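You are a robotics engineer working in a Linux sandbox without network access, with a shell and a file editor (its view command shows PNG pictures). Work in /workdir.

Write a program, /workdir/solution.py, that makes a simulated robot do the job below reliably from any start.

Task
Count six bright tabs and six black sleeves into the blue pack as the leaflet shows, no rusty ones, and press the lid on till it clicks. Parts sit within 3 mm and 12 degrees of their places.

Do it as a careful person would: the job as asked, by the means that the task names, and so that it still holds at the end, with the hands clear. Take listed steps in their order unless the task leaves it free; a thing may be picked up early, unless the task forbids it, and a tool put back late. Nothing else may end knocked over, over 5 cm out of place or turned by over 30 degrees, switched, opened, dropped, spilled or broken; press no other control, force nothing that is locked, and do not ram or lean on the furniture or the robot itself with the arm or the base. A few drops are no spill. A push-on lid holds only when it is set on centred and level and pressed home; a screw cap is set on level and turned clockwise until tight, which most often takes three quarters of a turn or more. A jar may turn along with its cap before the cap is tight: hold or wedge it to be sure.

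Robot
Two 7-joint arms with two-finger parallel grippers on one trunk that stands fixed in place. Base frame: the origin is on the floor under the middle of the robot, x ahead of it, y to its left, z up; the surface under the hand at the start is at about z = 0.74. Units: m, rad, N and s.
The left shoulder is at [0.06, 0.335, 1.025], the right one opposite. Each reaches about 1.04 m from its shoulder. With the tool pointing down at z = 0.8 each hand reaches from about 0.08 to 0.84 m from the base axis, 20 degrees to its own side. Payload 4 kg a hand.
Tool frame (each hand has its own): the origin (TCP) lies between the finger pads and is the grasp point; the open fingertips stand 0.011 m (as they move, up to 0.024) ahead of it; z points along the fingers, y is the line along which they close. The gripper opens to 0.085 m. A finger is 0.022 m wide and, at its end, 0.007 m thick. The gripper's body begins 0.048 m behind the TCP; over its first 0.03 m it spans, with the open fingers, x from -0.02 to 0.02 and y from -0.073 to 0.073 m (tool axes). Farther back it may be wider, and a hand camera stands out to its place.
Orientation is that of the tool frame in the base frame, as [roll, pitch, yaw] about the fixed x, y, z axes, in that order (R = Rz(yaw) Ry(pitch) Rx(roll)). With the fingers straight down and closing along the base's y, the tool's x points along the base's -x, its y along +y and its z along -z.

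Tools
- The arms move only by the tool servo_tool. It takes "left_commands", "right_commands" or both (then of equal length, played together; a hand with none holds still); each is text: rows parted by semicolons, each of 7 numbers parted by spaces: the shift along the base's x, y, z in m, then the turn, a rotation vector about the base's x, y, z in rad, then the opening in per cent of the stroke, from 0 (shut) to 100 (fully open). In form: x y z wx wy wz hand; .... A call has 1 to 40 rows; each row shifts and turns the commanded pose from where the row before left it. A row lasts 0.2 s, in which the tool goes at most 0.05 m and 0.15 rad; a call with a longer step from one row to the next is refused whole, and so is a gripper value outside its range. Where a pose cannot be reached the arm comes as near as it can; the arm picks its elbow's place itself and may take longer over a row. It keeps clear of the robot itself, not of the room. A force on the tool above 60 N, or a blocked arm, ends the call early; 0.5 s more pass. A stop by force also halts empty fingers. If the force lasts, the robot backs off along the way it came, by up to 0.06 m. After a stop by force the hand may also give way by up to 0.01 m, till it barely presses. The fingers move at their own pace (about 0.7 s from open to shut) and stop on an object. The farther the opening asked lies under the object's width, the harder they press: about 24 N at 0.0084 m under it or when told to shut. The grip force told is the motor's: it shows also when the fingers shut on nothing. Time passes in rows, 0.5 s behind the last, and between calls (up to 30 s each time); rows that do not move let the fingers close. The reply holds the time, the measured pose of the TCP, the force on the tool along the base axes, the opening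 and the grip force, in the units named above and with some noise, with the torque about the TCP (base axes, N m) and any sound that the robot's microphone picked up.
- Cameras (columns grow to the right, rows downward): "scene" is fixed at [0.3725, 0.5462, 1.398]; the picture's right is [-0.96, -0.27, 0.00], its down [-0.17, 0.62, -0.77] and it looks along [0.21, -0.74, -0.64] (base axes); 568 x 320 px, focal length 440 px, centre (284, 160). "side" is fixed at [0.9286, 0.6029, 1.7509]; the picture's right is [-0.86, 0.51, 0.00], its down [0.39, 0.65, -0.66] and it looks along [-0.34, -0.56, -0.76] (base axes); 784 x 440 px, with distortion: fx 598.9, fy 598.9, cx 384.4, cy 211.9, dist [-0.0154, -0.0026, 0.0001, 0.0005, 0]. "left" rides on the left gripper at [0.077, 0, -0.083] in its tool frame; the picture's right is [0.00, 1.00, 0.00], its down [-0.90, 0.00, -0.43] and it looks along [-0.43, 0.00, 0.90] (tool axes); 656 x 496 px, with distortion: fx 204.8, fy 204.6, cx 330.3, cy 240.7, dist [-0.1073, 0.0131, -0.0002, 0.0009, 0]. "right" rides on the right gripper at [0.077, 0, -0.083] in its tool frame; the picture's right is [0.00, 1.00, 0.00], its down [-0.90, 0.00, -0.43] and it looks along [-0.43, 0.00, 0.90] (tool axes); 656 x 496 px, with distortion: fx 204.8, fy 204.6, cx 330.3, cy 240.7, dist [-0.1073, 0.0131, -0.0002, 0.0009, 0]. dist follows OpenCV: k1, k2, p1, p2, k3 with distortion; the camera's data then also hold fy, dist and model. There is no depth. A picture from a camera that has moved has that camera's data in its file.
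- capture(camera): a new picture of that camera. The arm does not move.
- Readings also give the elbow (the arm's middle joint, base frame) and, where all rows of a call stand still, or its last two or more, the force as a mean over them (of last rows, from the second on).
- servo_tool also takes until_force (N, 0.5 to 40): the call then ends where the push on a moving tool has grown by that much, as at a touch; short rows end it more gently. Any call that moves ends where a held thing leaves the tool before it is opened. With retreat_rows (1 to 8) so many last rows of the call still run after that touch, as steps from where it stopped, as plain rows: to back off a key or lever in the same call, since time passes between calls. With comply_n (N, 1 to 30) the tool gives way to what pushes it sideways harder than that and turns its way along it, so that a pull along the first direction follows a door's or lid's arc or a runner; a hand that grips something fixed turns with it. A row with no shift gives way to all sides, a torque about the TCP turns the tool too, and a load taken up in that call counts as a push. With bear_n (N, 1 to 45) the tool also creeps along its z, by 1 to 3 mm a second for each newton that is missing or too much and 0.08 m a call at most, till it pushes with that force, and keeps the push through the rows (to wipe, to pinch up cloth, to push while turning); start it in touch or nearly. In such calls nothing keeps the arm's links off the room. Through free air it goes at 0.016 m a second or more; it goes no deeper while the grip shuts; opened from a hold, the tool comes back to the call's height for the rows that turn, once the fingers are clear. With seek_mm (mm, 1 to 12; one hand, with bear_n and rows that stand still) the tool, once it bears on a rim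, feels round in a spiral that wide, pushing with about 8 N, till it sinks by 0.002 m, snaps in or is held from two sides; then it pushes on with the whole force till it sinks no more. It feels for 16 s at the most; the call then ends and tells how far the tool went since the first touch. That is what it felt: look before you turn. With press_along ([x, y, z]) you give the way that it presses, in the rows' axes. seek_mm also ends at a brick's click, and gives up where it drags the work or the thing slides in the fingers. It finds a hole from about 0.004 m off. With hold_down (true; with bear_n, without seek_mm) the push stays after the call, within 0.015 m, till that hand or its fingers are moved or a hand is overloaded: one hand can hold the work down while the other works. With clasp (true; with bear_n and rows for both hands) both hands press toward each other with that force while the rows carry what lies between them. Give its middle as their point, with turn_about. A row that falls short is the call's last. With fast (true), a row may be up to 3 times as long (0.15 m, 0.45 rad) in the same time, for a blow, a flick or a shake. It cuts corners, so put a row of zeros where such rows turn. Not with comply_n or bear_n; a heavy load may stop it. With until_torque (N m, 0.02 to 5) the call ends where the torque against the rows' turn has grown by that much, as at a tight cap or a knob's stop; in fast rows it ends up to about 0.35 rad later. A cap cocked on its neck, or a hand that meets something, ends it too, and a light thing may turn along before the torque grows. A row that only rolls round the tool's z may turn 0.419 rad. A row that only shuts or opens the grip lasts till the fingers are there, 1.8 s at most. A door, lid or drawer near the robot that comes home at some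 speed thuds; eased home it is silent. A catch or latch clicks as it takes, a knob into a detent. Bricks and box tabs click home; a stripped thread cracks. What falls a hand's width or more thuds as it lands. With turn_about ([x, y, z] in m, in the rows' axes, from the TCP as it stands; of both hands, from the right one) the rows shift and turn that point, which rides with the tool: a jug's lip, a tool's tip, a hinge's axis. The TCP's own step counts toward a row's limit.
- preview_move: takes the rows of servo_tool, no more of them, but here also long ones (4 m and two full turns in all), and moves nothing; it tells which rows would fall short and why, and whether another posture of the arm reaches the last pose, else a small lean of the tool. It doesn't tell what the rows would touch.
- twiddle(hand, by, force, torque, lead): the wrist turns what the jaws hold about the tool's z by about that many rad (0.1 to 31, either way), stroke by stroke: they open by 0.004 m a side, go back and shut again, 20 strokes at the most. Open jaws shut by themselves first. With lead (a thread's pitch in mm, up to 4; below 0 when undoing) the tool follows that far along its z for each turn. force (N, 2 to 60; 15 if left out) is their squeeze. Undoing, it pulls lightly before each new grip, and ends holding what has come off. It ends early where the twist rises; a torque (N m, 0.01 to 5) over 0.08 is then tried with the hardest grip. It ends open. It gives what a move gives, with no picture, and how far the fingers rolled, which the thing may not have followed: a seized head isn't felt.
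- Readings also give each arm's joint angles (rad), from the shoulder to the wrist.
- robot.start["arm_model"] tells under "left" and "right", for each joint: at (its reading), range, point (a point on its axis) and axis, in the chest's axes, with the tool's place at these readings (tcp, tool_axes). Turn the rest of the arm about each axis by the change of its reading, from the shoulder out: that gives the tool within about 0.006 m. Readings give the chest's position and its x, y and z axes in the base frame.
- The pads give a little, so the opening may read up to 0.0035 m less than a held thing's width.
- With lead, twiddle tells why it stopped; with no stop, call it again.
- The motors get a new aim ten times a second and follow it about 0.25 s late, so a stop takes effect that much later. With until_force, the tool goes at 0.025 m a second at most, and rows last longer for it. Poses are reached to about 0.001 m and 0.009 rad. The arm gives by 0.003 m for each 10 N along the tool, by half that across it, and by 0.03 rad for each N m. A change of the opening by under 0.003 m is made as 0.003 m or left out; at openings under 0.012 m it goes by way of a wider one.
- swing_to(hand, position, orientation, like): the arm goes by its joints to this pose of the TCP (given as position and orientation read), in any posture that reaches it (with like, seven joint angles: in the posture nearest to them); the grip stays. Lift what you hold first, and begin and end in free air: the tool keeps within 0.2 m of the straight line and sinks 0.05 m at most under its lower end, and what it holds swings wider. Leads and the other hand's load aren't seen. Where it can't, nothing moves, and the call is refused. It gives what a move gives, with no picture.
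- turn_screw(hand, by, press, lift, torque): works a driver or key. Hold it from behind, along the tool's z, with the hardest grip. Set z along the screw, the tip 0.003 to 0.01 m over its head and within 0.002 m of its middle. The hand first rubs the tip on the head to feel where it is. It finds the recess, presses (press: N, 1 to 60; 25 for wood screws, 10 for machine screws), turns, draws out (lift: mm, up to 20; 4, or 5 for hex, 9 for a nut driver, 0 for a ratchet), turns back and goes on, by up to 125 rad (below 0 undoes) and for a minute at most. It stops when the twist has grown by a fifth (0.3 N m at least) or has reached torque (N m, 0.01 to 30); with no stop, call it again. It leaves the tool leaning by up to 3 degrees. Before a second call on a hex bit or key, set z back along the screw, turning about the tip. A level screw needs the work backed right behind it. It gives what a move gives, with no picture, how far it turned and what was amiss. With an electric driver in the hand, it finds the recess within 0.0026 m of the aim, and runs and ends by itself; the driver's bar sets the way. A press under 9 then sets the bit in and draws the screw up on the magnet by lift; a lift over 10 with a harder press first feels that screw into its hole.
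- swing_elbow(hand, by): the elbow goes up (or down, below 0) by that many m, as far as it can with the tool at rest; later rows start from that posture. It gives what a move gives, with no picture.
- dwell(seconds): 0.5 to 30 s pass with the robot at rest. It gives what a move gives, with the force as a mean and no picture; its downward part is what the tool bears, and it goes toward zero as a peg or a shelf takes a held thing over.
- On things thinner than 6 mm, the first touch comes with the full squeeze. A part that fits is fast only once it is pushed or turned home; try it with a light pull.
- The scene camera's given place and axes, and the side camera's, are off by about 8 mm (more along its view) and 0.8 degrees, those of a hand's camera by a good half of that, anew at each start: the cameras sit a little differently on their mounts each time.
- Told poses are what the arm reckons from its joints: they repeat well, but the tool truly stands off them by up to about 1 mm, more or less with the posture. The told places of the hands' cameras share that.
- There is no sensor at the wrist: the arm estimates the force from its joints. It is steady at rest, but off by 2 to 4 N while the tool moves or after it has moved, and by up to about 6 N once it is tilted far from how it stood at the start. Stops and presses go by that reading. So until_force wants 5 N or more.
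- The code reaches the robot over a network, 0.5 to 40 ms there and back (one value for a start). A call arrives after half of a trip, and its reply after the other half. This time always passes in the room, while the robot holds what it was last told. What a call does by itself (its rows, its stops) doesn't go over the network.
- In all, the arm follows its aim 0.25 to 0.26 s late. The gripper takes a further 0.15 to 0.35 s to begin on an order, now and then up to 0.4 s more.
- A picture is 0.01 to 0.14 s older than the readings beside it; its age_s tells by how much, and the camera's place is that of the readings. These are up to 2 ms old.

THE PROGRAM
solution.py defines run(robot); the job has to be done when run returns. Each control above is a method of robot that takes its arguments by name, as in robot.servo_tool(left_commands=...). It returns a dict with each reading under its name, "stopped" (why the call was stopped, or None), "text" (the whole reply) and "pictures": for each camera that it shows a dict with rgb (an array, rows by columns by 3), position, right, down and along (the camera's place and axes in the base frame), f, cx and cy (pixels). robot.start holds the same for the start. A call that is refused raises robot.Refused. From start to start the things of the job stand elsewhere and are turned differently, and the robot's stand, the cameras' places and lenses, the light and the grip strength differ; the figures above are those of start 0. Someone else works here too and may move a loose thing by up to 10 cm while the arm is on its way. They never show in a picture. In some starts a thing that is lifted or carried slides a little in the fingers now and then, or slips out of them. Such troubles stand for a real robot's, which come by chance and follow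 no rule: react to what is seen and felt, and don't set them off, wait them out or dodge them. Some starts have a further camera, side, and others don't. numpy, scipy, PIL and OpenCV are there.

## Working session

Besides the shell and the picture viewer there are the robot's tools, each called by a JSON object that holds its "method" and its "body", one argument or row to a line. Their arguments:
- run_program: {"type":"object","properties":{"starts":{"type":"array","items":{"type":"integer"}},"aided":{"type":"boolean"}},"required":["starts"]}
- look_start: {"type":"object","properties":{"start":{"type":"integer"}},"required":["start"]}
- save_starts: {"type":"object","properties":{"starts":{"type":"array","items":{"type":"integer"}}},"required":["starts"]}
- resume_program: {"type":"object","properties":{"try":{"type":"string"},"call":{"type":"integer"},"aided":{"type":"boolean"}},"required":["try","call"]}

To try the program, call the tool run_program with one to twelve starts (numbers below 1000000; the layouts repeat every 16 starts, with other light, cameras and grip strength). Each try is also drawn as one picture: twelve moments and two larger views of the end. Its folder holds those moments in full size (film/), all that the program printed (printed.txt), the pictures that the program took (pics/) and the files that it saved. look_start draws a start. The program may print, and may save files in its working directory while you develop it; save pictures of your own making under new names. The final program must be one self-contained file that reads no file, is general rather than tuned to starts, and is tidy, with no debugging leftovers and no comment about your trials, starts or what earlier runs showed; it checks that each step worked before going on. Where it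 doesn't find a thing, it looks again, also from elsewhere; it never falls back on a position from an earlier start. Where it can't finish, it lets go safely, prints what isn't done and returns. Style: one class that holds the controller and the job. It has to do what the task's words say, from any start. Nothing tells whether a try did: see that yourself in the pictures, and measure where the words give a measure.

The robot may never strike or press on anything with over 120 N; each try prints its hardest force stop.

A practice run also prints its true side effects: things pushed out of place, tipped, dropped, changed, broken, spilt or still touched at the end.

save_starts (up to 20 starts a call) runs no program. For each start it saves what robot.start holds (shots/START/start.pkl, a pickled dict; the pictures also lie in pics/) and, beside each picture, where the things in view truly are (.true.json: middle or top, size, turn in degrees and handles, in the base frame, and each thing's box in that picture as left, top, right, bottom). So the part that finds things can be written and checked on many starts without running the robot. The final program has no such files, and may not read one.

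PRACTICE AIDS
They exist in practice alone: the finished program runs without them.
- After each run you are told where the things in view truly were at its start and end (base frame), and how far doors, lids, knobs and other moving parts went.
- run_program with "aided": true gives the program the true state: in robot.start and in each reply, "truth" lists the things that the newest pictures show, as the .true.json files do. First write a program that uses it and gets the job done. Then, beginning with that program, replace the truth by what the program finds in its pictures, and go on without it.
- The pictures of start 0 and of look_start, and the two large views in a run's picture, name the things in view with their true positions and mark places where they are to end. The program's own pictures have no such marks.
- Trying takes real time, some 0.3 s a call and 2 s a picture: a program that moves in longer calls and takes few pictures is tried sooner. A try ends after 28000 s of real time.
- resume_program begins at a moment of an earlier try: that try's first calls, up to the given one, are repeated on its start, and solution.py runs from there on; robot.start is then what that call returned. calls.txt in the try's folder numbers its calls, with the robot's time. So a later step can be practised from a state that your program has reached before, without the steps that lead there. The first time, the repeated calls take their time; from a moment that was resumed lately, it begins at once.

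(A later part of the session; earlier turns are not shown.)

{"method": "run_program", "body": {
  "starts": [89,90,91,92,93,94,95,96,97,98],
  "aided": true
}}

```text
start 89: the program ran to its end; ended at 571 s after 347 calls; force stops 0; side effects: none; picture: runs/041_start89/film.png
truly, at the start (base frame, m): black plastic sleeve middle [0.641, -0.23, 0.759], turned 29.0 degrees; black plastic sleeve middle [0.52, -0.177, 0.75], turned -2.0 degrees; black plastic sleeve middle [0.748, 0.049, 0.759], turned -13.0 degrees; black plastic sleeve middle [0.742, -0.261, 0.759], turned 34.0 degrees; bright steel tab middle [0.646, -0.298, 0.764], turned -94.0 degrees; bright steel tab middle [0.644, -0.334, 0.764], turned -94.0 degrees; black plastic sleeve middle [0.603, -0.085, 0.759], turned -84.0 degrees; black plastic sleeve middle [0.572, -0.122, 0.744], turned 76.0 degrees; bright steel tab middle [0.692, -0.355, 0.764], turned -94.0 degrees; clear pack lid middle [0.756, -0.107, 0.765], turned -82.0 degrees; blue pack middle [0.663, -0.131, 0.755], turned -94.0 degrees; counting work board middle [0.693, -0.133, 0.75], turned -94.0 degrees; rusty reject tab middle [0.697, -0.283, 0.764], turned -94.0 degrees
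truly, at the end (base frame, m): bright steel tab middle [0.679, -0.099, 0.765], turned -94.0 degrees; black plastic sleeve middle [0.649, -0.144, 0.762], turned 87.0 degrees; bright steel tab middle [0.678, -0.121, 0.765], turned -94.0 degrees; black plastic sleeve middle [0.648, -0.166, 0.762], turned 86.0 degrees; bright steel tab middle [0.681, -0.075, 0.765], turned -94.0 degrees; black plastic sleeve middle [0.652, -0.096, 0.762], turned 87.0 degrees; black plastic sleeve middle [0.646, -0.19, 0.762], turned 86.0 degrees; bright steel tab middle [0.676, -0.145, 0.765], turned -94.0 degrees; bright steel tab middle [0.675, -0.168, 0.765], turned -94.0 degrees; black plastic sleeve middle [0.651, -0.12, 0.762], turned -93.0 degrees; black plastic sleeve middle [0.653, -0.073, 0.762], turned 87.0 degrees; bright steel tab middle [0.673, -0.192, 0.765], turned -93.0 degrees; clear pack lid middle [0.663, -0.133, 0.768], turned -94.0 degrees; rusty reject tab middle [0.697, -0.283, 0.764], turned -94.0 degrees; blue pack middle [0.663, -0.133, 0.755], turned -94.0 degrees; counting work board middle [0.693, -0.133, 0.75], turned -94.0 degrees
Done: six tabs and six sleeves are packed, and the lid clicked.
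cpu 16

start 90: the program ran to its end; ended at 543 s after 343 calls; force stops 0; side effects: none; picture: runs/041_start90/film.png
truly, at the start (base frame, m): bright steel tab middle [0.68, 0.135, 0.764], turned -94.0 degrees; black plastic sleeve middle [0.761, 0.104, 0.759], turned 126.0 degrees; bright steel tab middle [0.673, 0.027, 0.764], turned -94.0 degrees; black plastic sleeve middle [0.575, -0.004, 0.75], turned 178.0 degrees; bright steel tab middle [0.727, 0.078, 0.764], turned -94.0 degrees; black plastic sleeve middle [0.775, 0.022, 0.759], turned 129.0 degrees; black plastic sleeve middle [0.587, -0.336, 0.759], turned -50.0 degrees; black plastic sleeve middle [0.654, -0.205, 0.759], turned 48.0 degrees; black plastic sleeve middle [0.682, -0.426, 0.75], turned -119.0 degrees; clear pack lid middle [0.786, -0.21, 0.765], turned 86.0 degrees; blue pack middle [0.67, -0.104, 0.755], turned -94.0 degrees; rusty reject tab middle [0.676, 0.063, 0.764], turned -94.0 degrees; counting work board middle [0.7, -0.106, 0.75], turned -94.0 degrees
truly, at the end (base frame, m): bright steel tab middle [0.687, -0.07, 0.765], turned -94.0 degrees; black plastic sleeve middle [0.659, -0.067, 0.762], turned 87.0 degrees; bright steel tab middle [0.685, -0.093, 0.765], turned -94.0 degrees; black plastic sleeve middle [0.657, -0.091, 0.762], turned -95.0 degrees; bright steel tab middle [0.688, -0.046, 0.765], turned -95.0 degrees; black plastic sleeve middle [0.66, -0.044, 0.762], turned -94.0 degrees; black plastic sleeve middle [0.653, -0.161, 0.762], turned 86.0 degrees; bright steel tab middle [0.682, -0.14, 0.765], turned -94.0 degrees; bright steel tab middle [0.682, -0.117, 0.765], turned -94.0 degrees; black plastic sleeve middle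 [0.656, -0.115, 0.762], turned 86.0 degrees; black plastic sleeve middle [0.654, -0.138, 0.762], turned -94.0 degrees; bright steel tab middle [0.683, -0.163, 0.765], turned -94.0 degrees; clear pack lid middle [0.67, -0.104, 0.768], turned 86.0 degrees; rusty reject tab middle [0.705, -0.255, 0.764], turned -94.0 degrees; blue pack middle [0.67, -0.104, 0.755], turned -94.0 degrees; rusty reject tab middle [0.676, 0.063, 0.764], turned -94.0 degrees
Done: six tabs and six sleeves are packed, and the lid clicked.
cpu 17

start 91: the program ran to its end; ended at 672 s after 427 calls; force stops 0; side effects: none; picture: runs/041_start91/film.png
truly, at the start (base frame, m): bright steel tab middle [0.654, 0.254, 0.764], turned -85.0 degrees; black plastic sleeve middle [0.593, 0.233, 0.759], turned 65.0 degrees; bright steel tab middle [0.663, 0.146, 0.764], turned -85.0 degrees; black plastic sleeve middle [0.576, 0.156, 0.745], turned 98.0 degrees; bright steel tab middle [0.709, 0.205, 0.764], turned -85.0 degrees; black plastic sleeve middle [0.611, 0.326, 0.75], turned -107.0 degrees; black plastic sleeve middle [0.595, -0.111, 0.75], turned 66.0 degrees; bright steel tab middle [0.689, -0.15, 0.764], turned -85.0 degrees; bright steel tab middle [0.692, -0.186, 0.764], turned -85.0 degrees; black plastic sleeve middle [0.658, -0.094, 0.759], turned 73.0 degrees; black plastic sleeve middle [0.851, -0.152, 0.75], turned 115.0 degrees; bright steel tab middle [0.744, -0.2, 0.764], turned -85.0 degrees; clear pack lid middle [0.701, -0.316, 0.756], turned -153.0 degrees; rusty reject tab middle [0.66, 0.182, 0.764], turned -85.0 degrees; blue pack middle [0.68, 0.016, 0.755], turned -85.0 degrees; rusty reject tab middle [0.737, -0.128, 0.764], turned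 -85.0 degrees
truly, at the end (base frame, m): bright steel tab middle [0.692, 0.03, 0.765], turned -85.0 degrees; black plastic sleeve middle [0.665, 0.027, 0.762], turned 95.0 degrees; bright steel tab middle [0.69, 0.053, 0.765], turned -85.0 degrees; black plastic sleeve middle [0.66, 0.074, 0.762], turned -84.0 degrees; bright steel tab middle [0.687, 0.076, 0.765], turned -85.0 degrees; black plastic sleeve middle [0.662, 0.05, 0.762], turned -85.0 degrees; black plastic sleeve middle [0.667, 0.004, 0.762], turned 95.0 degrees; bright steel tab middle [0.696, -0.017, 0.765], turned -84.0 degrees; bright steel tab middle [0.693, 0.006, 0.765], turned -85.0 degrees; black plastic sleeve middle [0.668, -0.02, 0.762], turned 92.0 degrees; black plastic sleeve middle [0.671, -0.043, 0.762], turned 95.0 degrees; bright steel tab middle [0.699, -0.04, 0.765], turned -85.0 degrees; clear pack lid middle [0.678, 0.016, 0.768], turned -85.0 degrees; rusty reject tab middle [0.737, -0.128, 0.764], turned -85.0 degrees; blue pack middle [0.678, 0.016, 0.755], turned -85.0 degrees
Setback: the lid isn't where it was.
Done: six tabs and six sleeves are packed, and the lid clicked.
cpu 21

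start 92: the program ran to its end; ended at 943 s after 662 calls; force stops 0; side effects: none; picture: runs/041_start92/film.png
truly, at the start (base frame, m): bright steel tab middle [0.676, 0.25, 0.764], turned -89.0 degrees; black plastic sleeve middle [0.627, 0.21, 0.759], turned 17.0 degrees; bright steel tab middle [0.678, 0.142, 0.764], turned -89.0 degrees; black plastic sleeve middle [0.625, 0.185, 0.759], turned -101.0 degrees; bright steel tab middle [0.727, 0.197, 0.764], turned -89.0 degrees; black plastic sleeve middle [0.836, 0.085, 0.744], turned 90.0 degrees; black plastic sleeve middle [0.769, -0.269, 0.744], turned 10.0 degrees; bright steel tab middle [0.685, -0.156, 0.764], turned -89.0 degrees; bright steel tab middle [0.686, -0.192, 0.764], turned -89.0 degrees; black plastic sleeve middle [0.596, -0.178, 0.75], turned -2.0 degrees; black plastic sleeve middle [0.692, -0.286, 0.75], turned -116.0 degrees; bright steel tab middle [0.736, -0.209, 0.764], turned -89.0 degrees; clear pack lid middle [0.781, 0.208, 0.765], turned 88.0 degrees; rusty reject tab middle [0.677, 0.178, 0.764], turned -89.0 degrees; rusty reject tab middle [0.735, -0.137, 0.764], turned -89.0 degrees; blue pack middle [0.686, 0.011, 0.755], turned -89.0 degrees
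truly, at the end (base frame, m): bright steel tab middle [0.698, 0.024, 0.765], turned -89.0 degrees; black plastic sleeve middle [0.671, 0.047, 0.762], turned -88.0 degrees; bright steel tab middle [0.697, 0.047, 0.765], turned -89.0 degrees; black plastic sleeve middle [0.672, 0.023, 0.762], turned -89.0 degrees; bright steel tab middle [0.697, 0.071, 0.765], turned -89.0 degrees; black plastic sleeve middle [0.671, 0.07, 0.762], turned -89.0 degrees; black plastic sleeve middle [0.673, -0.047, 0.762], turned 91.0 degrees; bright steel tab middle [0.699, -0.024, 0.765], turned -89.0 degrees; bright steel tab middle [0.698, 0.0, 0.765], turned -89.0 degrees; black plastic sleeve middle [0.673, -0.001, 0.762], turned 92.0 degrees; black plastic sleeve middle [0.673, -0.025, 0.762], turned -90.0 degrees; bright steel tab middle [0.702, -0.047, 0.765], turned -89.0 degrees; clear pack lid middle [0.685, 0.011, 0.768], turned 91.0 degrees; rusty reject tab middle [0.677, 0.178, 0.764], turned -89.0 degrees; rusty reject tab middle [0.735, -0.137, 0.764], turned -89.0 degrees
Setback: a part slipped from the fingers.
Setback: a part slipped from the fingers.
Done: six tabs and six sleeves are packed, and the lid clicked.
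cpu 28

start 93: the program ran to its end; ended at 684 s after 472 calls; force stops 0; side effects: none; picture: runs/041_start93/film.png
truly, at the start (base frame, m): bright steel tab middle [0.605, 0.232, 0.764], turned -84.0 degrees; black plastic sleeve middle [0.754, 0.088, 0.759], turned 129.0 degrees; bright steel tab middle [0.617, 0.125, 0.764], turned -84.0 degrees; black plastic sleeve middle [0.518, 0.024, 0.75], turned -90.0 degrees; bright steel tab middle [0.661, 0.184, 0.764], turned -84.0 degrees; black plastic sleeve middle [0.591, 0.09, 0.759], turned -39.0 degrees; black plastic sleeve middle [0.781, -0.238, 0.759], turned -12.0 degrees; bright steel tab middle [0.651, -0.171, 0.764], turned -84.0 degrees; bright steel tab middle [0.655, -0.207, 0.764], turned -84.0 degrees; black plastic sleeve middle [0.616, -0.206, 0.759], turned 94.0 degrees; black plastic sleeve middle [0.563, -0.173, 0.75], turned -64.0 degrees; bright steel tab middle [0.707, -0.219, 0.764], turned -84.0 degrees; clear pack lid middle [0.773, -0.097, 0.765], turned -105.0 degrees; rusty reject tab middle [0.613, 0.161, 0.764], turned -84.0 degrees; blue pack middle [0.637, -0.005, 0.755], turned -84.0 degrees; counting work board middle [0.667, -0.001, 0.75], turned -84.0 degrees
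truly, at the end (base frame, m): bright steel tab middle [0.65, 0.008, 0.765], turned -84.0 degrees; black plastic sleeve middle [0.618, 0.052, 0.762], turned 101.0 degrees; bright steel tab middle [0.648, 0.031, 0.765], turned -84.0 degrees; black plastic sleeve middle [0.623, 0.005, 0.762], turned -87.0 degrees; bright steel tab middle [0.645, 0.055, 0.765], turned -85.0 degrees; black plastic sleeve middle [0.62, 0.029, 0.762], turned -85.0 degrees; black plastic sleeve middle [0.631, -0.064, 0.762], turned 87.0 degrees; bright steel tab middle [0.656, -0.038, 0.765], turned -84.0 degrees; bright steel tab middle [0.652, -0.015, 0.765], turned -83.0 degrees; black plastic sleeve middle [0.626, -0.018, 0.762], turned 98.0 degrees; black plastic sleeve middle [0.629, -0.041, 0.762], turned -85.0 degrees; bright steel tab middle [0.658, -0.061, 0.765], turned -84.0 degrees; clear pack lid middle [0.638, -0.005, 0.768], turned -84.0 degrees; rusty reject tab middle [0.613, 0.161, 0.764], turned -84.0 degrees; rusty reject tab middle [0.699, -0.148, 0.764], turned -84.0 degrees; blue pack middle [0.638, -0.005, 0.755], turned -84.0 degrees
Setback: a part slipped from the fingers.
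Setback: a part slipped from the fingers.
Setback: a part slipped from the fingers.
Done: six tabs and six sleeves are packed, and the lid clicked.
cpu 25

start 94: the program ran to its end; ended at 518 s after 313 calls; force stops 0; side effects: none; picture: runs/041_start94/film.png
truly, at the start (base frame, m): bright steel tab middle [0.585, 0.179, 0.764], turned -93.0 degrees; black plastic sleeve middle [0.52, 0.233, 0.75], turned -85.0 degrees; bright steel tab middle [0.58, 0.071, 0.764], turned -93.0 degrees; black plastic sleeve middle [0.523, 0.2, 0.759], turned 135.0 degrees; bright steel tab middle [0.632, 0.122, 0.764], turned -93.0 degrees; black plastic sleeve middle [0.546, -0.158, 0.759], turned 28.0 degrees; black plastic sleeve middle [0.567, -0.359, 0.75], turned -67.0 degrees; bright steel tab middle [0.566, -0.227, 0.764], turned -93.0 degrees; bright steel tab middle [0.564, -0.263, 0.764], turned -93.0 degrees; black plastic sleeve middle [0.707, -0.06, 0.759], turned 169.0 degrees; black plastic sleeve middle [0.68, 0.042, 0.759], turned 39.0 degrees; bright steel tab middle [0.613, -0.283, 0.764], turned -93.0 degrees; clear pack lid middle [0.511, 0.022, 0.765], turned 88.0 degrees; rusty reject tab middle [0.616, -0.211, 0.764], turned -93.0 degrees; rusty reject tab middle [0.581, 0.107, 0.764], turned -93.0 degrees; blue pack middle [0.578, -0.06, 0.755], turned -93.0 degrees
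truly, at the end (base frame, m): bright steel tab middle [0.592, -0.048, 0.765], turned -93.0 degrees; black plastic sleeve middle [0.567, -0.024, 0.762], turned -92.0 degrees; bright steel tab middle [0.594, -0.025, 0.765], turned -92.0 degrees; black plastic sleeve middle [0.568, -0.001, 0.762], turned 89.0 degrees; bright steel tab middle [0.595, -0.001, 0.765], turned -93.0 degrees; black plastic sleeve middle [0.565, -0.071, 0.762], turned 87.0 degrees; black plastic sleeve middle [0.564, -0.094, 0.762], turned -93.0 degrees; bright steel tab middle [0.591, -0.073, 0.765], turned -93.0 degrees; bright steel tab middle [0.59, -0.095, 0.765], turned -93.0 degrees; black plastic sleeve middle [0.566, -0.047, 0.762], turned -93.0 degrees; black plastic sleeve middle [0.563, -0.118, 0.762], turned 88.0 degrees; bright steel tab middle [0.589, -0.119, 0.765], turned -93.0 degrees; clear pack lid middle [0.578, -0.06, 0.768], turned 87.0 degrees; rusty reject tab middle [0.616, -0.211, 0.764], turned -93.0 degrees; rusty reject tab middle [0.582, 0.107, 0.764], turned -93.0 degrees; blue pack middle [0.578, -0.06, 0.755], turned -93.0 degrees
Done: six tabs and six sleeves are packed, and the lid clicked.
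cpu 14

start 95: the program ran to its end; ended at 640 s after 394 calls; force stops 0; side effects: none; picture: runs/041_start95/film.png
truly, at the start (base frame, m): bright steel tab middle [0.582, 0.148, 0.764], turned -90.0 degrees; black plastic sleeve middle [0.656, 0.191, 0.75], turned 158.0 degrees; bright steel tab middle [0.581, 0.04, 0.764], turned -90.0 degrees; black plastic sleeve middle [0.541, 0.003, 0.759], turned -5.0 degrees; bright steel tab middle [0.632, 0.094, 0.764], turned -90.0 degrees; black plastic sleeve middle [0.676, -0.081, 0.759], turned 92.0 degrees; black plastic sleeve middle [0.581, -0.373, 0.744], turned -155.0 degrees; bright steel tab middle [0.579, -0.258, 0.764], turned -90.0 degrees; black plastic sleeve middle [0.481, -0.135, 0.75], turned 153.0 degrees; black plastic sleeve middle [0.74, 0.012, 0.75], turned -20.0 degrees; bright steel tab middle [0.628, -0.312, 0.764], turned -90.0 degrees; clear pack lid middle [0.705, -0.21, 0.765], turned -113.0 degrees; rusty reject tab middle [0.582, 0.076, 0.764], turned -90.0 degrees; rusty reject tab middle [0.629, -0.24, 0.764], turned -90.0 degrees; blue pack middle [0.585, -0.091, 0.755], turned -90.0 degrees; counting work board middle [0.615, -0.091, 0.75], turned -90.0 degrees
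truly, at the end (base frame, m): bright steel tab middle [0.598, -0.057, 0.765], turned -91.0 degrees; black plastic sleeve middle [0.572, -0.08, 0.762], turned 89.0 degrees; bright steel tab middle [0.599, -0.08, 0.765], turned -91.0 degrees; black plastic sleeve middle [0.572, -0.056, 0.762], turned -91.0 degrees; bright steel tab middle [0.599, -0.034, 0.765], turned -91.0 degrees; black plastic sleeve middle [0.572, -0.032, 0.762], turned 90.0 degrees; black plastic sleeve middle [0.571, -0.15, 0.762], turned -91.0 degrees; bright steel tab middle [0.6, -0.103, 0.765], turned -91.0 degrees; bright steel tab middle [0.598, -0.127, 0.765], turned -91.0 degrees; black plastic sleeve middle [0.571, -0.103, 0.762], turned -90.0 degrees; black plastic sleeve middle [0.571, -0.127, 0.762], turned 89.0 degrees; bright steel tab middle [0.598, -0.15, 0.765], turned -90.0 degrees; clear pack lid middle [0.585, -0.092, 0.768], turned -91.0 degrees; rusty reject tab middle [0.629, -0.24, 0.764], turned -90.0 degrees; blue pack middle [0.585, -0.092, 0.755], turned -91.0 degrees; rusty reject tab middle [0.582, 0.076, 0.764], turned -90.0 degrees
Done: six tabs and six sleeves are packed, and the lid clicked.
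cpu 16

start 96: the program ran to its end; ended at 560 s after 372 calls; force stops 0; side effects: none; picture: runs/041_start96/film.png
truly, at the start (base frame, m): bright steel tab middle [0.616, 0.158, 0.764], turned -93.0 degrees; black plastic sleeve middle [0.746, 0.126, 0.759], turned 126.0 degrees; black plastic sleeve middle [0.511, -0.006, 0.75], turned -22.0 degrees; black plastic sleeve middle [0.579, 0.149, 0.759], turned -87.0 degrees; black plastic sleeve middle [0.761, -0.034, 0.75], turned -63.0 degrees; bright steel tab middle [0.592, -0.247, 0.764], turned -93.0 degrees; bright steel tab middle [0.59, -0.283, 0.764], turned -93.0 degrees; black plastic sleeve middle [0.56, -0.292, 0.759], turned -106.0 degrees; black plastic sleeve middle [0.524, -0.158, 0.759], turned -37.0 degrees; clear pack lid middle [0.715, -0.155, 0.765], turned -112.0 degrees; blue pack middle [0.607, -0.081, 0.755], turned -93.0 degrees; counting work board middle [0.637, -0.082, 0.75], turned -93.0 degrees
truly, at the end (base frame, m): bright steel tab middle [0.624, -0.045, 0.765], turned -94.0 degrees; black plastic sleeve middle [0.599, -0.02, 0.762], turned 87.0 degrees; bright steel tab middle [0.621, -0.068, 0.765], turned -94.0 degrees; black plastic sleeve middle [0.597, -0.043, 0.762], turned -94.0 degrees; bright steel tab middle [0.626, -0.022, 0.765], turned -94.0 degrees; black plastic sleeve middle [0.596, -0.067, 0.762], turned -94.0 degrees; black plastic sleeve middle [0.591, -0.138, 0.762], turned 86.0 degrees; bright steel tab middle [0.621, -0.093, 0.765], turned -94.0 degrees; bright steel tab middle [0.617, -0.139, 0.765], turned -95.0 degrees; black plastic sleeve middle [0.594, -0.09, 0.762], turned -95.0 degrees; black plastic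 sleeve middle [0.592, -0.114, 0.762], turned 86.0 degrees; bright steel tab middle [0.619, -0.116, 0.765], turned -94.0 degrees; clear pack lid middle [0.607, -0.08, 0.768], turned -94.0 degrees; rusty reject tab middle [0.643, -0.232, 0.764], turned -93.0 degrees; rusty reject tab middle [0.612, 0.086, 0.764], turned -93.0 degrees; blue pack middle [0.607, -0.08, 0.755], turned -94.0 degrees
Setback: a part slipped from the fingers.
Done: six tabs and six sleeves are packed, and the lid clicked.
cpu 18

start 97: the program ran to its end; ended at 520 s after 324 calls; force stops 0; side effects: none; picture: runs/041_start97/film.png
truly, at the start (base frame, m): black plastic sleeve middle [0.694, 0.149, 0.759], turned 138.0 degrees; black plastic sleeve middle [0.519, 0.13, 0.759], turned 156.0 degrees; bright steel tab middle [0.641, 0.16, 0.764], turned -86.0 degrees; black plastic sleeve middle [0.509, -0.04, 0.75], turned 109.0 degrees; black plastic sleeve middle [0.757, -0.089, 0.75], turned 66.0 degrees; bright steel tab middle [0.613, -0.194, 0.764], turned -86.0 degrees; bright steel tab middle [0.616, -0.23, 0.764], turned -86.0 degrees; black plastic sleeve middle [0.743, -0.212, 0.759], turned -94.0 degrees; black plastic sleeve middle [0.541, -0.137, 0.759], turned 25.0 degrees; bright steel tab middle [0.667, -0.245, 0.764], turned -86.0 degrees; clear pack lid middle [0.713, 0.007, 0.765], turned -84.0 degrees; rusty reject tab middle [0.592, 0.139, 0.764], turned -86.0 degrees; blue pack middle [0.608, -0.027, 0.755], turned -86.0 degrees; counting work board middle [0.637, -0.026, 0.75], turned -86.0 degrees; rusty reject tab middle [0.662, -0.173, 0.764], turned -86.0 degrees; counted pack leaflet middle [0.873, 0.079, 0.873], turned -84.0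 degrees
truly, at the end (base frame, m): bright steel tab middle [0.62, -0.015, 0.765], turned -86.0 degrees; black plastic sleeve middle [0.592, 0.006, 0.762], turned 93.0 degrees; bright steel tab middle [0.619, 0.008, 0.765], turned -87.0 degrees; black plastic sleeve middle [0.593, -0.018, 0.762], turned 93.0 degrees; bright steel tab middle [0.618, 0.032, 0.765], turned -87.0 degrees; black plastic sleeve middle [0.595, -0.041, 0.762], turned 94.0 degrees; black plastic sleeve middle [0.591, 0.03, 0.762], turned 93.0 degrees; bright steel tab middle [0.622, -0.038, 0.765], turned -87.0 degrees; bright steel tab middle [0.623, -0.062, 0.765], turned -87.0 degrees; black plastic sleeve middle [0.597, -0.088, 0.762], turned -87.0 degrees; black plastic sleeve middle [0.596, -0.065, 0.762], turned 93.0 degrees; bright steel tab middle [0.625, -0.086, 0.765], turned -87.0 degrees; clear pack lid middle [0.607, -0.028, 0.768], turned -87.0 degrees; rusty reject tab middle [0.592, 0.139, 0.764], turned -86.0 degrees; rusty reject tab middle [0.662, -0.173, 0.764], turned -86.0 degrees; blue pack middle [0.607, -0.028, 0.755], turned -87.0 degrees
Done: six tabs and six sleeves are packed, and the lid clicked.
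cpu 15

start 98: the program ran to its end; ended at 503 s after 319 calls; force stops 0; side effects: none; picture: runs/041_start98/film.png
truly, at the start (base frame, m): bright steel tab middle [0.575, 0.194, 0.764], turned -91.0 degrees; black plastic sleeve middle [0.501, -0.038, 0.759], turned 55.0 degrees; bright steel tab middle [0.572, 0.086, 0.764], turned -91.0 degrees; black plastic sleeve middle [0.501, 0.131, 0.759], turned 77.0 degrees; bright steel tab middle [0.623, 0.139, 0.764], turned -91.0 degrees; black plastic sleeve middle [0.52, 0.099, 0.759], turned -126.0 degrees; black plastic sleeve middle [0.595, 0.059, 0.759], turned -71.0 degrees; bright steel tab middle [0.566, -0.212, 0.764], turned -91.0 degrees; bright steel tab middle [0.565, -0.248, 0.764], turned -91.0 degrees; black plastic sleeve middle [0.519, -0.258, 0.759], turned 94.0 degrees; black plastic sleeve middle [0.747, -0.114, 0.75], turned 22.0 degrees; bright steel tab middle [0.615, -0.267, 0.764], turned -91.0 degrees; clear pack lid middle [0.673, -0.006, 0.765], turned 71.0 degrees; rusty reject tab middle [0.616, -0.195, 0.764], turned -91.0 degrees; rusty reject tab middle [0.573, 0.122, 0.764], turned -91.0 degrees; blue pack middle [0.575, -0.045, 0.755], turned -91.0 degrees
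truly, at the end (base frame, m): bright steel tab middle [0.589, -0.011, 0.765], turned -92.0 degrees; black plastic sleeve middle [0.563, -0.01, 0.762], turned 87.0 degrees; bright steel tab middle [0.588, -0.034, 0.765], turned -92.0 degrees; black plastic sleeve middle [0.564, 0.014, 0.762], turned 88.0 degrees; bright steel tab middle [0.59, 0.013, 0.765], turned -92.0 degrees; black plastic sleeve middle [0.562, -0.057, 0.762], turned -92.0 degrees; black plastic sleeve middle [0.563, -0.034, 0.762], turned -92.0 degrees; bright steel tab middle [0.588, -0.058, 0.765], turned -92.0 degrees; bright steel tab middle [0.587, -0.082, 0.765], turned -92.0 degrees; black plastic sleeve middle [0.561, -0.08, 0.762], turned 88.0 degrees; black plastic sleeve middle [0.56, -0.104, 0.762], turned 90.0 degrees; bright steel tab middle [0.587, -0.105, 0.765], turned -92.0 degrees; clear pack lid middle [0.575, -0.046, 0.768], turned 89.0 degrees; rusty reject tab middle [0.573, 0.122, 0.764], turned -91.0 degrees; rusty reject tab middle [0.616, -0.195, 0.764], turned -91.0 degrees; blue pack middle [0.575, -0.046, 0.755], turned -92.0 degrees
Done: six tabs and six sleeves are packed, and the lid clicked.
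cpu 14
```

```bash
cd /workdir && grep -n "= packed\|!!\|= refit\|> pick \|= left" runs/041_start93/log.txt | tail -62 | cut -c1-130 | awk '/= left/{printf " [%s]", $3; next} {printf "\n%s", $0}'
```

```text
 [0.1] [0.8]
196:= packed (58.3,-15.5,765,y-0,t0)
204:> pick left cost1.3 lean0/0 (-239.4,-34.9,764.0,y-0 s0.00) [-0.3] [0.1]
225:= packed (-12.3,-16.6,765,y1,t0)
229:> pick left cost1.0 lean0/0 (-131.3,-34.9,764.0,y-0 s0.00) [0.5] [0.5]
247:= packed (-36.4,-15.9,765,y1,t0)
251:> pick left cost1.0 lean0/0 (-185.5,14.7,764.1,y0 s0.00) [-0.7]
262:!! step a part slipped from the fingers
320:> pick left cost1.2 lean0/0 (-185.6,14.9,764.3,y-0 s0.00) [-0.6] [0.1]
344:= packed (-60.6,-16.2,765,y1,t0)
350:= refit (-42.6,-144.9,750.5,y173 s1.00) (-42.0,-145.1,750,y-6,t0)
354:= refit (-42.2,-144.5,750.5,y-4 s1.00) (-42.0,-145.1,750,y-6,t0)
355:> pick left cost1.9 lean0/0 (-42.2,-144.5,750.5,y173 s0.99) [0.1] [-0.0]
375:= packed (-13.3,-42.7,762,y1,t0)
381:= refit (-99.2,-65.4,759.2,y44 s1.00) (-99.3,-65.1,759,y45,t0)
385:= refit (-99.4,-65.2,759.2,y49 s1.00) (-99.3,-65.1,759,y45,t0)
386:> pick left cost2.0 lean0/0 (-99.4,-65.2,759.2,y44 s1.00) [0.4] [0.3]
406:= packed (-36.5,-43.0,762,y2,t0)
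412:= refit (-79.5,96.7,759.2,y32 s1.00) (-79.0,96.6,759,y213,t0)
416:= refit (-79.3,96.7,759.2,y37 s1.00) (-79.0,96.6,759,y213,t0)
417:> pick left cost3.3 lean6/6 (-79.3,96.7,759.2,y32 s1.00) [-0.0] [0.2]
436:= packed (-60.5,-42.3,762,y180,t0)
446:= refit (198.3,-73.9,759.2,y-1 s1.00) (197.6,-73.6,759,y178,t0)
451:= refit (197.9,-73.8,759.2,y-0 s1.00) (197.6,-73.6,759,y178,t0)
452:> pick right cost2.0 lean0/0 (197.9,-73.8,759.2,y-1 s1.00) [0.3] [0.1]
475:= packed (9.8,-43.3,762,y181,t0)
484:= refit (159.1,-122.8,750.5,y18 s1.00) (158.8,-122.6,750,y20,t0)
489:= refit (158.8,-123.0,750.5,y28 s1.00) (158.8,-122.6,750,y20,t0)
490:> pick right cost2.0 lean0/0 (158.8,-123.0,750.5,y18 s0.99) [-0.3] [-0.0]
513:= packed (34.9,-44.1,762,y2,t0)
522:= refit (248.3,87.1,759.2,y70 s0.98) (248.0,86.7,759,y72,t0)
527:= refit (248.1,87.0,759.2,y79 s1.00) (248.0,86.7,759,y72,t0)
528:> pick right cost3.4 lean6/6 (248.1,87.0,759.2,y70 s1.00) [-0.6] [-0.5]
552:= packed (57.2,-42.6,762,y180,t0)
561:> pick right cost2.7 lean14/14 (106.9,95.2,765.7,y-22 s0.83) [0.3]
574:!! step a part slipped from the fingers [11.7]
646:> pick left cost0.6 lean0/0 (-106.5,-176.5,756.6,y4 s0.66) [0.0] [2.2] [-1.0]
```

View /workdir/runs/041_start93/film.png

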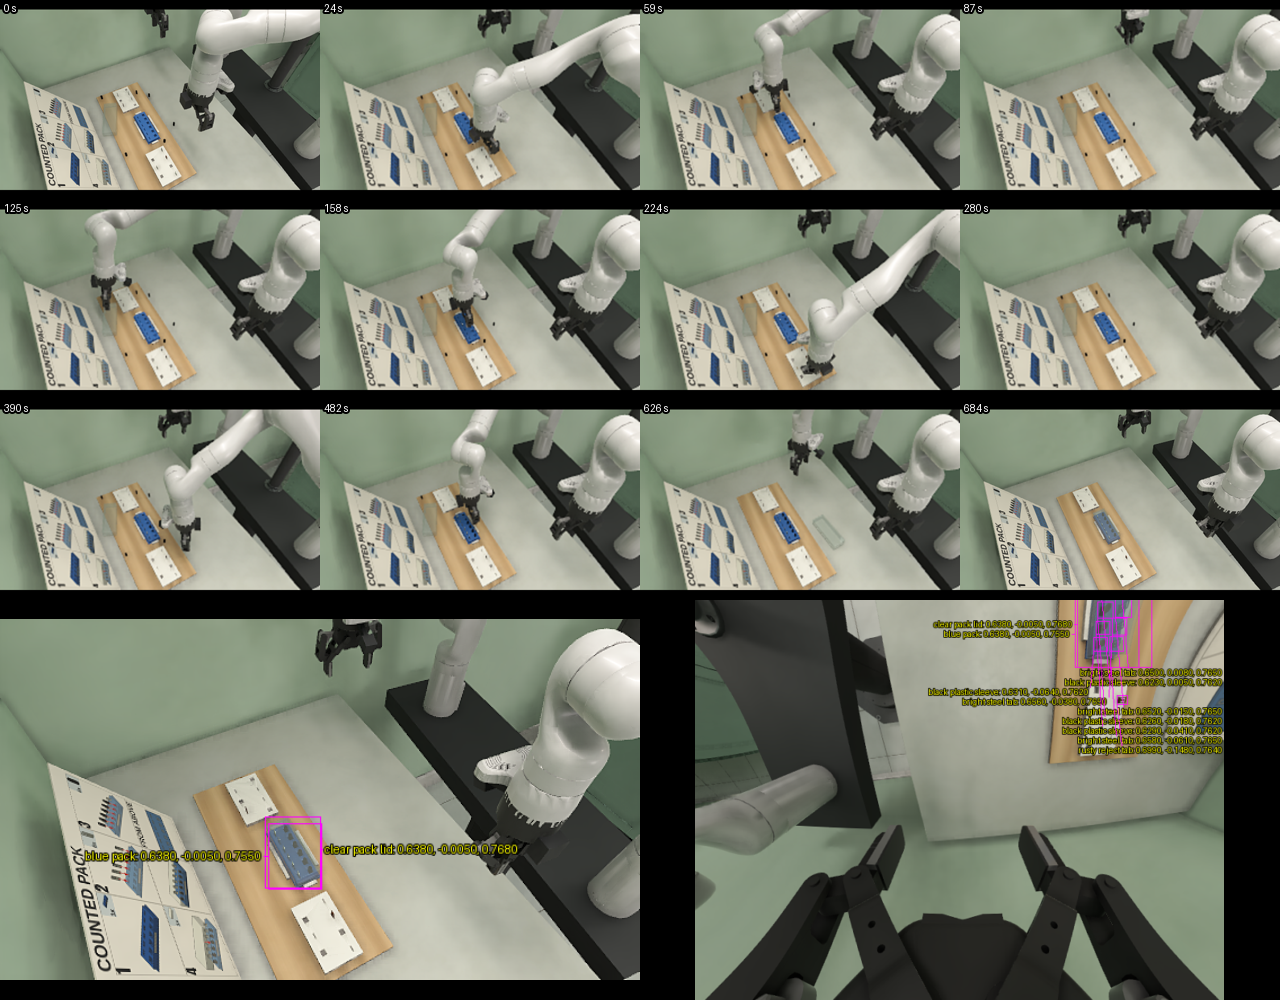

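```bash
cd /workdir && sed -n 125,420p src/1_vision.py
```

```text
    """An image's values at an array of pixels; 0 outside it."""
    rows = pixels.reshape(len(pixels), -1, 2).astype(np.float32)
    return cv2.remap(image, rows, None, interpolation).reshape(pixels.shape[:-1] + image.shape[2:])


def in_sight(view, pixels):
    return sample(view.free, pixels) > 0.99


def edge(start, end, count, dark_side):
    """Points on a straight edge, each with a neighbour along it and one on its darker side."""
    start, end = np.array(start, float), np.array(end, float)
    points = start + (np.arange(count)[:, None] + 0.5) / count * (end - start)
    return np.stack([points, points + 1e-4 * unit(end - start), points + 1e-4 * np.array(dark_side)], axis=1)


def rectangle(centre, z, half, counts, bright=1):
    """Edge points round a level rectangle that is brighter (1) or darker (-1) than its surroundings."""
    (u, v), (a, b), inset = centre, half, 0.002
    sides = []
    for s in (-1, 1):
        sides.append(edge((u - a + inset, v + s * b, z), (u + a - inset, v + s * b, z), counts[0], (0, s * bright, 0)))
        sides.append(edge((u + s * a, v - b + inset, z), (u + s * a, v + b - inset, z), counts[1], (s * bright, 0, 0)))
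    return np.concatenate(sides)


RACK_EDGES = np.concatenate([rectangle(rack, RACK_Z, RACK_HALF, (30, 18)) for rack in RACKS])
PACK_EDGES = np.concatenate(
    [rectangle((0, 0), DECK_Z, DECK_HALF, (36, 14))]
    + [rectangle((u, POCKET_V), DECK_Z - 0.0006, (0.0058, 0.00504), (2, 2), -1) for u in COLUMNS]
    + [rectangle((u, SLOT_V), DECK_Z - 0.0003, (0.006, 0.0013), (3, 0), -1) for u in COLUMNS])
BOARD_EDGES = np.concatenate([RACK_EDGES, PACK_EDGES + (0, PACK_V, 0)])


def tip_depth(gap):
    """How far the fingertips stand ahead of the TCP at an opening."""
    return np.sqrt(0.05715 ** 2 - (gap / 2 - 0.0049) ** 2) - 0.0323


def finger_edges(gap):
    """The outline of the open finger pads as the hand's camera sees it, in the tool's frame."""
    x, y, z, thick = 0.0095, gap / 2 - 0.0006, tip_depth(gap) - 0.0009, 0.0081
    return np.concatenate([part for s in (-1, 1) for part in (
        edge((x, s * (y + 0.001), z), (x, s * (y + thick - 0.001), z), 6, (0, 0, -1)),
        edge((x, s * (y + thick), z - 0.001), (x, s * (y + thick), z - 0.007), 3, (0, -s, 0)),
        edge((x - 0.002, s * y, z), (0.002 - x, s * y, z), 8, (0, s, 0)),
        edge((-x, s * y, z - 0.002), (-x, s * y, z - 0.025), 8, (0, s, 0)))])


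def silhouette(view, vertices, count):
    """Weights that turn a convex body's vertices into edge points on its outline in a view."""
    pixels = project(view, vertices)
    if pixels.min() < -500:
        return np.zeros((0, 3, len(vertices)))
    hull = cv2.convexHull(pixels.astype(np.float32), returnPoints=False)[:, 0]
    first, second = np.eye(len(vertices))[hull], np.eye(len(vertices))[np.roll(hull, -1)]
    lengths = np.linalg.norm((second - first) @ pixels, axis=1)
    along = np.interp((np.arange(count) + 0.5) / count * lengths.sum(),
                      np.r_[0, np.cumsum(lengths)], np.arange(len(hull) + 1))
    side = along.astype(int)
    step = second[side] - first[side]
    points = first[side] + (along - side)[:, None] * step
    return np.stack([points, points + 0.01 * step, 0.99 * points + 0.01 / len(vertices)], axis=1)


def edge_pixels(view, edges):
    """Where a view shows edge points: their pixels, tangents, and normals toward the darker side."""
    point, ahead, dark = np.moveaxis(project(view, edges), -2, 0)
    tangent = unit(ahead - point)
    normal = tangent[..., ::-1] * (-1, 1)
    return point, tangent, normal * np.sign(np.sum(normal * (dark - point), axis=-1, keepdims=True))


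def find_edges(view, image, edges, reach):
    """The step to dark nearest each edge point within reach pixels: its pixel, normal and contrast."""
    point, tangent, normal = edge_pixels(view, edges)
    offsets = np.arange(-reach - 1.5, reach + 1.51, 0.25)
    line = point[:, None] + offsets[:, None] * normal[:, None]
    profile = np.mean([sample(image, line + s * tangent[:, None], cv2.INTER_CUBIC) for s in (-1, 0, 1)], axis=0)
    drop, offsets = profile[:, :-6] - profile[:, 6:], offsets[4:-4]
    before, here, after = drop[:, :-2], drop[:, 1:-1], drop[:, 2:]
    peaks = np.where((here >= before) & (here >= after), np.maximum(here, 0), 0)
    best = np.arange(len(point)), np.argmax(peaks * np.exp(-0.8 * (offsets / reach) ** 2), axis=1)
    curve = np.minimum(before[best] - 2 * here[best] + after[best], -1e-6)
    offset = offsets[best[1]] + 0.125 * np.clip((before[best] - after[best]) / curve, -1, 1)
    found = point + offset[:, None] * normal
    return found, normal, np.where(in_sight(view, point) & in_sight(view, found), peaks[best], np.nan)


def fit(views, model, guess, spread, reaches=(4, 2, 1.5), outline=0, channel="grey", sharp=25.0):
    """Fits a model to the edges in some views; gives its parameters and the share of edges that agree.

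    The model maps parameters to edge points or, with outline (a number of points), to the vertices of a
    dark convex body. The parameters are expected within about spread of the guess.
    """
    guess, spread = np.array(guess, float), np.array(spread, float)
    values, agreement = guess.copy(), 0.0
    for reach in reaches:
        matches = []
        for view in views:
            shape = model(values)
            weights = silhouette(view, shape, outline) if outline else None
            edges = weights @ shape if outline else shape
            if len(edges):
                found, normal, contrast = find_edges(view, getattr(view, channel), edges, reach)
                matches.append((view, weights, found, normal, contrast))
        strength = np.concatenate([np.minimum(match[4] / sharp, 1) for match in matches] + [[]])
        seen = ~np.isnan(strength)
        if seen.sum() < 2 * len(values):
            return values, 0.0

        def misses(trial):
            body = model(trial)
            return np.concatenate([
                np.sum((project(view, weights[:, 0] @ body if outline else body[:, 0]) - found) * normal, axis=1)
                for view, weights, found, normal, _ in matches])[seen]

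        miss = misses(values)
        slope = np.stack([(misses(values + 1e-3 * step) - miss) / 1e-3 for step in np.diag(spread)], axis=1)
        change = np.zeros(len(values))
        for _ in range(6):
            weight = strength[seen] ** 2 / (1 + ((miss + slope @ change) / (0.4 * reach)) ** 2) ** 2 / 0.25
            change = -np.linalg.solve(slope.T * weight @ slope + np.eye(len(values)),
                                      slope.T @ (weight * miss) + (values - guess) / spread)
        values = values + change * spread
        agreement = np.mean(strength[seen] * (np.abs(miss + slope @ change) < 0.6 * reach))
    return values, agreement


def make_view(picture):
    """A picture with its lens, its told pose and the channels that the searches use."""
    rgb = picture["rgb"].astype(np.float32)
    pose = frame(picture["position"])
    pose[:3, :3] = Rotation.from_matrix(np.stack([picture[k] for k in ("right", "down", "along")], axis=1)).as_matrix()
    red, green, blue = np.moveaxis(cv2.GaussianBlur(rgb, (0, 0), 0.8) + 8, -1, 0)
    return SimpleNamespace(
        pose=pose, told=pose, focal=np.array([picture["f"], picture.get("fy", picture["f"])]),
        centre=np.array([picture["cx"], picture["cy"]]), dist=picture.get("dist", np.zeros(5)),
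        field=0.45 * (rgb.shape[1] / picture["f"]) ** 2, free=np.pad(np.ones_like(red[6:-6, 6:-6]), 6),
        colour=cv2.GaussianBlur(picture["rgb"], (0, 0), 0.6), light=rgb.max(axis=-1),
        grey=rgb @ np.float32([0.3, 0.59, 0.11]), blueness=(blue - red) / (blue + red), redness=np.log(red / green))


def hide_fingers(view, mount, gap):
    """Marks the part of a hand camera's picture that its own gripper covers."""
    own = SimpleNamespace(**{**vars(view), "pose": mount})
    tip = tip_depth(gap)
    for s in (-1, 1):
        for middle, half in (((0, s * (gap / 2 + 0.004), tip - 0.02), (0.011, 0.0055, 0.0205)),
                             ((0, s * (gap / 2 + 0.011), tip - 0.023), (0.010, 0.0065, 0.017))):
            hull = cv2.convexHull(project(own, CORNERS * half + middle).round().astype(np.int32))
            cv2.fillConvexPoly(view.free, hull, 0)
    view.free[int(project(own, np.array([0.02, 0, tip - 0.035]))[1]):] = 0


def spot_board(view):
    """The board's rough pose from the pattern of wood, racks and pack, and how well that matches."""
    step = 0.003
    plan = grid((-0.3, 0.301), (-0.135, 0.136), step)
    pattern = np.where(floor_height(plan) == BOARD_Z, -0.3, 0.0)
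    pattern[within(plan, (0, PACK_V), DECK_HALF)] = 0.5
    area = grid((-0.75, 0.75), (-0.42, 0.42), step, (BOARD_Z + RACK_Z) / 2)
    best = -1.0, None
    for yaw in np.radians(np.arange(-126, -53, 1.5)):
        points = apply(flat(0.62, 0, 0, yaw), area)
        colour = sample(view.blueness * view.free * (view.grey > 35), project(view, points))
        match = cv2.matchTemplate(colour, pattern.astype(np.float32), cv2.TM_CCOEFF_NORMED)
        _, score, _, (column, row) = cv2.minMaxLoc(match)
        if score > best[0]:
            best = score, flat(*points[row + len(plan) // 2, column + plan.shape[1] // 2, :2], 0, yaw)
    return best


def calibrate(views, mount, gap):
    """Finds how a hand camera truly sits, from its views of the board and of its own open fingers.

    Gives the correction of the told camera pose and the board's pose, or None if the views don't agree.
    """
    fingers = apply(inverse(mount), finger_edges(gap))
    own = [SimpleNamespace(**{**vars(view), "pose": np.eye(4)}) for view in views]
    shifts = np.array(list(product(np.arange(-0.018, 0.0181, 0.0015), repeat=3)))
    point, _, normal = edge_pixels(own[0], fingers + shifts[:, None, None])
    steady = cv2.GaussianBlur(np.mean([view.grey for view in views], axis=0), (0, 0), 1.5)
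    shift = shifts[np.argmax(np.sum(sample(steady, point - 2 * normal) - sample(steady, point + 2 * normal), axis=1))]
    shift, agreement = fit(own, lambda p: fingers + p, shift, [0.005] * 3)
    tips = fingers[:, 0].mean(axis=0)

    for view in views:
        view.pose = view.told @ frame(-shift)
    _, board = spot_board(views[0])
    for _ in range(2):
        fits = [fit([view], lambda p: apply(board @ tilted(p), BOARD_EDGES), np.zeros(6),
                    [0.01, 0.01, 0.002, 0.01, 0.01, 0.03], (10, 6, 3, 2, 1.5)) for view in views]
        sightings = [(view.told, inverse(board @ tilted(p)) @ view.pose)
                     for view, (p, share) in zip(views, fits) if share > 0.5]
        clearest, _ = max(fits, key=lambda found: found[1])
        board = board @ flat(*clearest[:2], 0, clearest[5])
    if agreement < 0.5 or len(sightings) < 3:
        return None

    def misfit(p):
        correction = frame(p[:3], p[3:6])
        terms = [(apply(inverse(correction), tips) - tips - shift) / (0.0001, 0.0001, 0.0004), p[3:6] / 0.01]
        for told, seen in sightings:
            error = inverse(told @ correction) @ board @ flat(p[6], p[7], 0, p[8]) @ seen
            terms += [(apply(error, tips * 1.5) - tips * 1.5) / 0.0004, turn_of(error) / 0.0015]
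        return np.concatenate(terms)

    p = least_squares(misfit, np.r_[-shift, np.zeros(6)], x_scale=0.001, loss="soft_l1", f_scale=1.5).x
    if np.median(np.abs(misfit(p))) > 1.5:
        return None
    return frame(p[:3], p[3:6]), board @ flat(p[6], p[7], 0, p[8])


def tilted(p):
    """A small shift and turn about a point at the height of the racks."""
    return frame(p[:3] + UP * RACK_Z, p[3:6]) @ frame(-UP * RACK_Z)


LYING = frame(turn=(0, np.pi / 2, 0)) @ flat(0, 0, 0, np.pi / 2)
TIPPING = frame((0.042, 0, 0.054), (0, -2.25, 0))  # the lid on its end, from the place where it is to come to lie


def oval_tube(radius, squash):
    """The vertices of a sleeve along z; squash is the oval's ellipticity as a vector of twice its angle."""
    angles = np.linspace(0, 2 * np.pi, 24, endpoint=False)
    ring = np.stack([np.cos(angles), np.sin(angles)], axis=1)
    ring = ring @ [[radius + squash[0], squash[1]], [squash[1], radius - squash[0]]]
    return np.concatenate([np.c_[ring, np.full(len(ring), s * SLEEVE_HALF[2])] for s in (-1, 1)])


def fit_standing(views, board, middle):
    """Fits a sleeve that stands near a point, maybe in a hole; its x lies along the oval."""
    floor = -np.inf, -np.inf, floor_height(apply(inverse(board), middle) + 0.007 * CORNERS).min() - 0.001
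    p, share = fit(views, lambda p: np.maximum(oval_tube(p[3], p[4:]) + p[:3], floor), np.r_[middle, 0.0045, 0, 0],
                   [0.005, 0.005, 0.0005, 0.0002, 0.0005, 0.0005], (10, 7, 5, 3, 2, 1.5), outline=40, channel="light")
    return SimpleNamespace(pose=flat(p[0], p[1], middle[2], np.arctan2(p[5], p[4]) / 2), half=SLEEVE_HALF, share=share)


def fit_lying(views, guess, play=1e-5):
    """Fits a sleeve that lies near a pose, at any heading; with play, it may also rest higher up and slope."""
    def pose(p):
        return placed(flat(0, 0, 0, p[3]) @ guess, guess[:3, 3] + p[:3]) @ frame(turn=(p[4], 0, 0))

    fits = [fit(views, lambda p: apply(pose(p), oval_tube(0.0044, (p[5], 0))), (0, 0, 0, turn, 0, 0),
                [0.005, 0.005, play, 0.5, 70 * play, 0.0005], (7, 5, 3, 2, 2), outline=40, channel="light")
            for turn in np.arange(-2, 3) * np.pi / 5]
    p, share = max(fits, key=lambda found: found[1])
    return SimpleNamespace(pose=facing(pose(p), guess[:3, 2]), half=SLEEVE_HALF, share=share)


def upright(thing):
    return thing.pose[2, 2] > 0.98


def fit_sleeve(views, board, place):
    """The sleeve, standing or lying, that best explains the views near a place in the board's frame.

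    A lying sleeve is taken to have toppled away from the board.
    """
    middle = apply(board, place)
    views = [view for view in views if in_sight(view, project(view, middle[None]))[0]]
    views = sorted(views, key=lambda view: np.linalg.norm(view.pose[:3, 3] - middle))[:4]
    floors = list(np.unique(floor_height(place + 0.007 * CORNERS)))
    holes = [RACK_SEAT_Z] if floors[0] >= RACK_Z else []
    fits = [fit_standing(views, board, np.r_[middle[:2], z + SLEEVE_HALF[2]]) for z in floors + holes]
    outward = place[:2] - np.clip(place[:2], np.subtract(0.03, BOARD_HALF), np.subtract(BOARD_HALF, 0.03))
    lying = [board @ flat(*place[:2], z + SLEEVE_HALF[1], np.arctan2(outward[1], outward[0])) @ LYING for z in floors]
    if max(found.share for found in fits) < 0.85:
        fits += [fit_lying(views, guess) for guess in lying]
    if max(found.share for found in fits) < 0.7:
        fits += [fit_lying(views, guess, play=0.004) for guess in lying]
    return max(fits, key=lambda found: found.share)


def find_sleeves(views, board):
    """The sleeves that the views show, the clearest first."""
    plan = grid((-0.5, WALL_U - 0.01), (-0.36, 0.3), 0.0015)
    plan[..., 2] = floor_height(plan)
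    points = apply(board, plan)[:, :, None] + np.outer((0.004, 0.015), UP)
    seen, dark = np.zeros(points.shape[:3]), np.zeros(points.shape[:3])
    for view in views:
        around = cv2.morphologyEx(cv2.blur(view.light, (3, 3)), cv2.MORPH_CLOSE, np.ones((41, 41), np.uint8))
        pixels = project(view, points)
        visible = in_sight(view, pixels)
        seen += visible
        dark += visible * sample(np.float32(view.light < 0.3 * around), pixels)
    darkness = np.max(dark / np.maximum(seen, 2), axis=-1)
    mask = (darkness > 0.5) & ((plan[..., 1] < LEAFLET_V + 0.01) | (np.abs(plan[..., 0]) > 0.24))
    depth = cv2.distanceTransform(mask.astype(np.uint8), cv2.DIST_L2, 3)
    depth = cv2.GaussianBlur(depth * np.float32(darkness) ** 3, (0, 0), 1.5)
    sleeves = []
    for _ in range(20):
        peak = np.unravel_index(np.argmax(depth), depth.shape)
        if depth[peak] < 0.35:
            break
```

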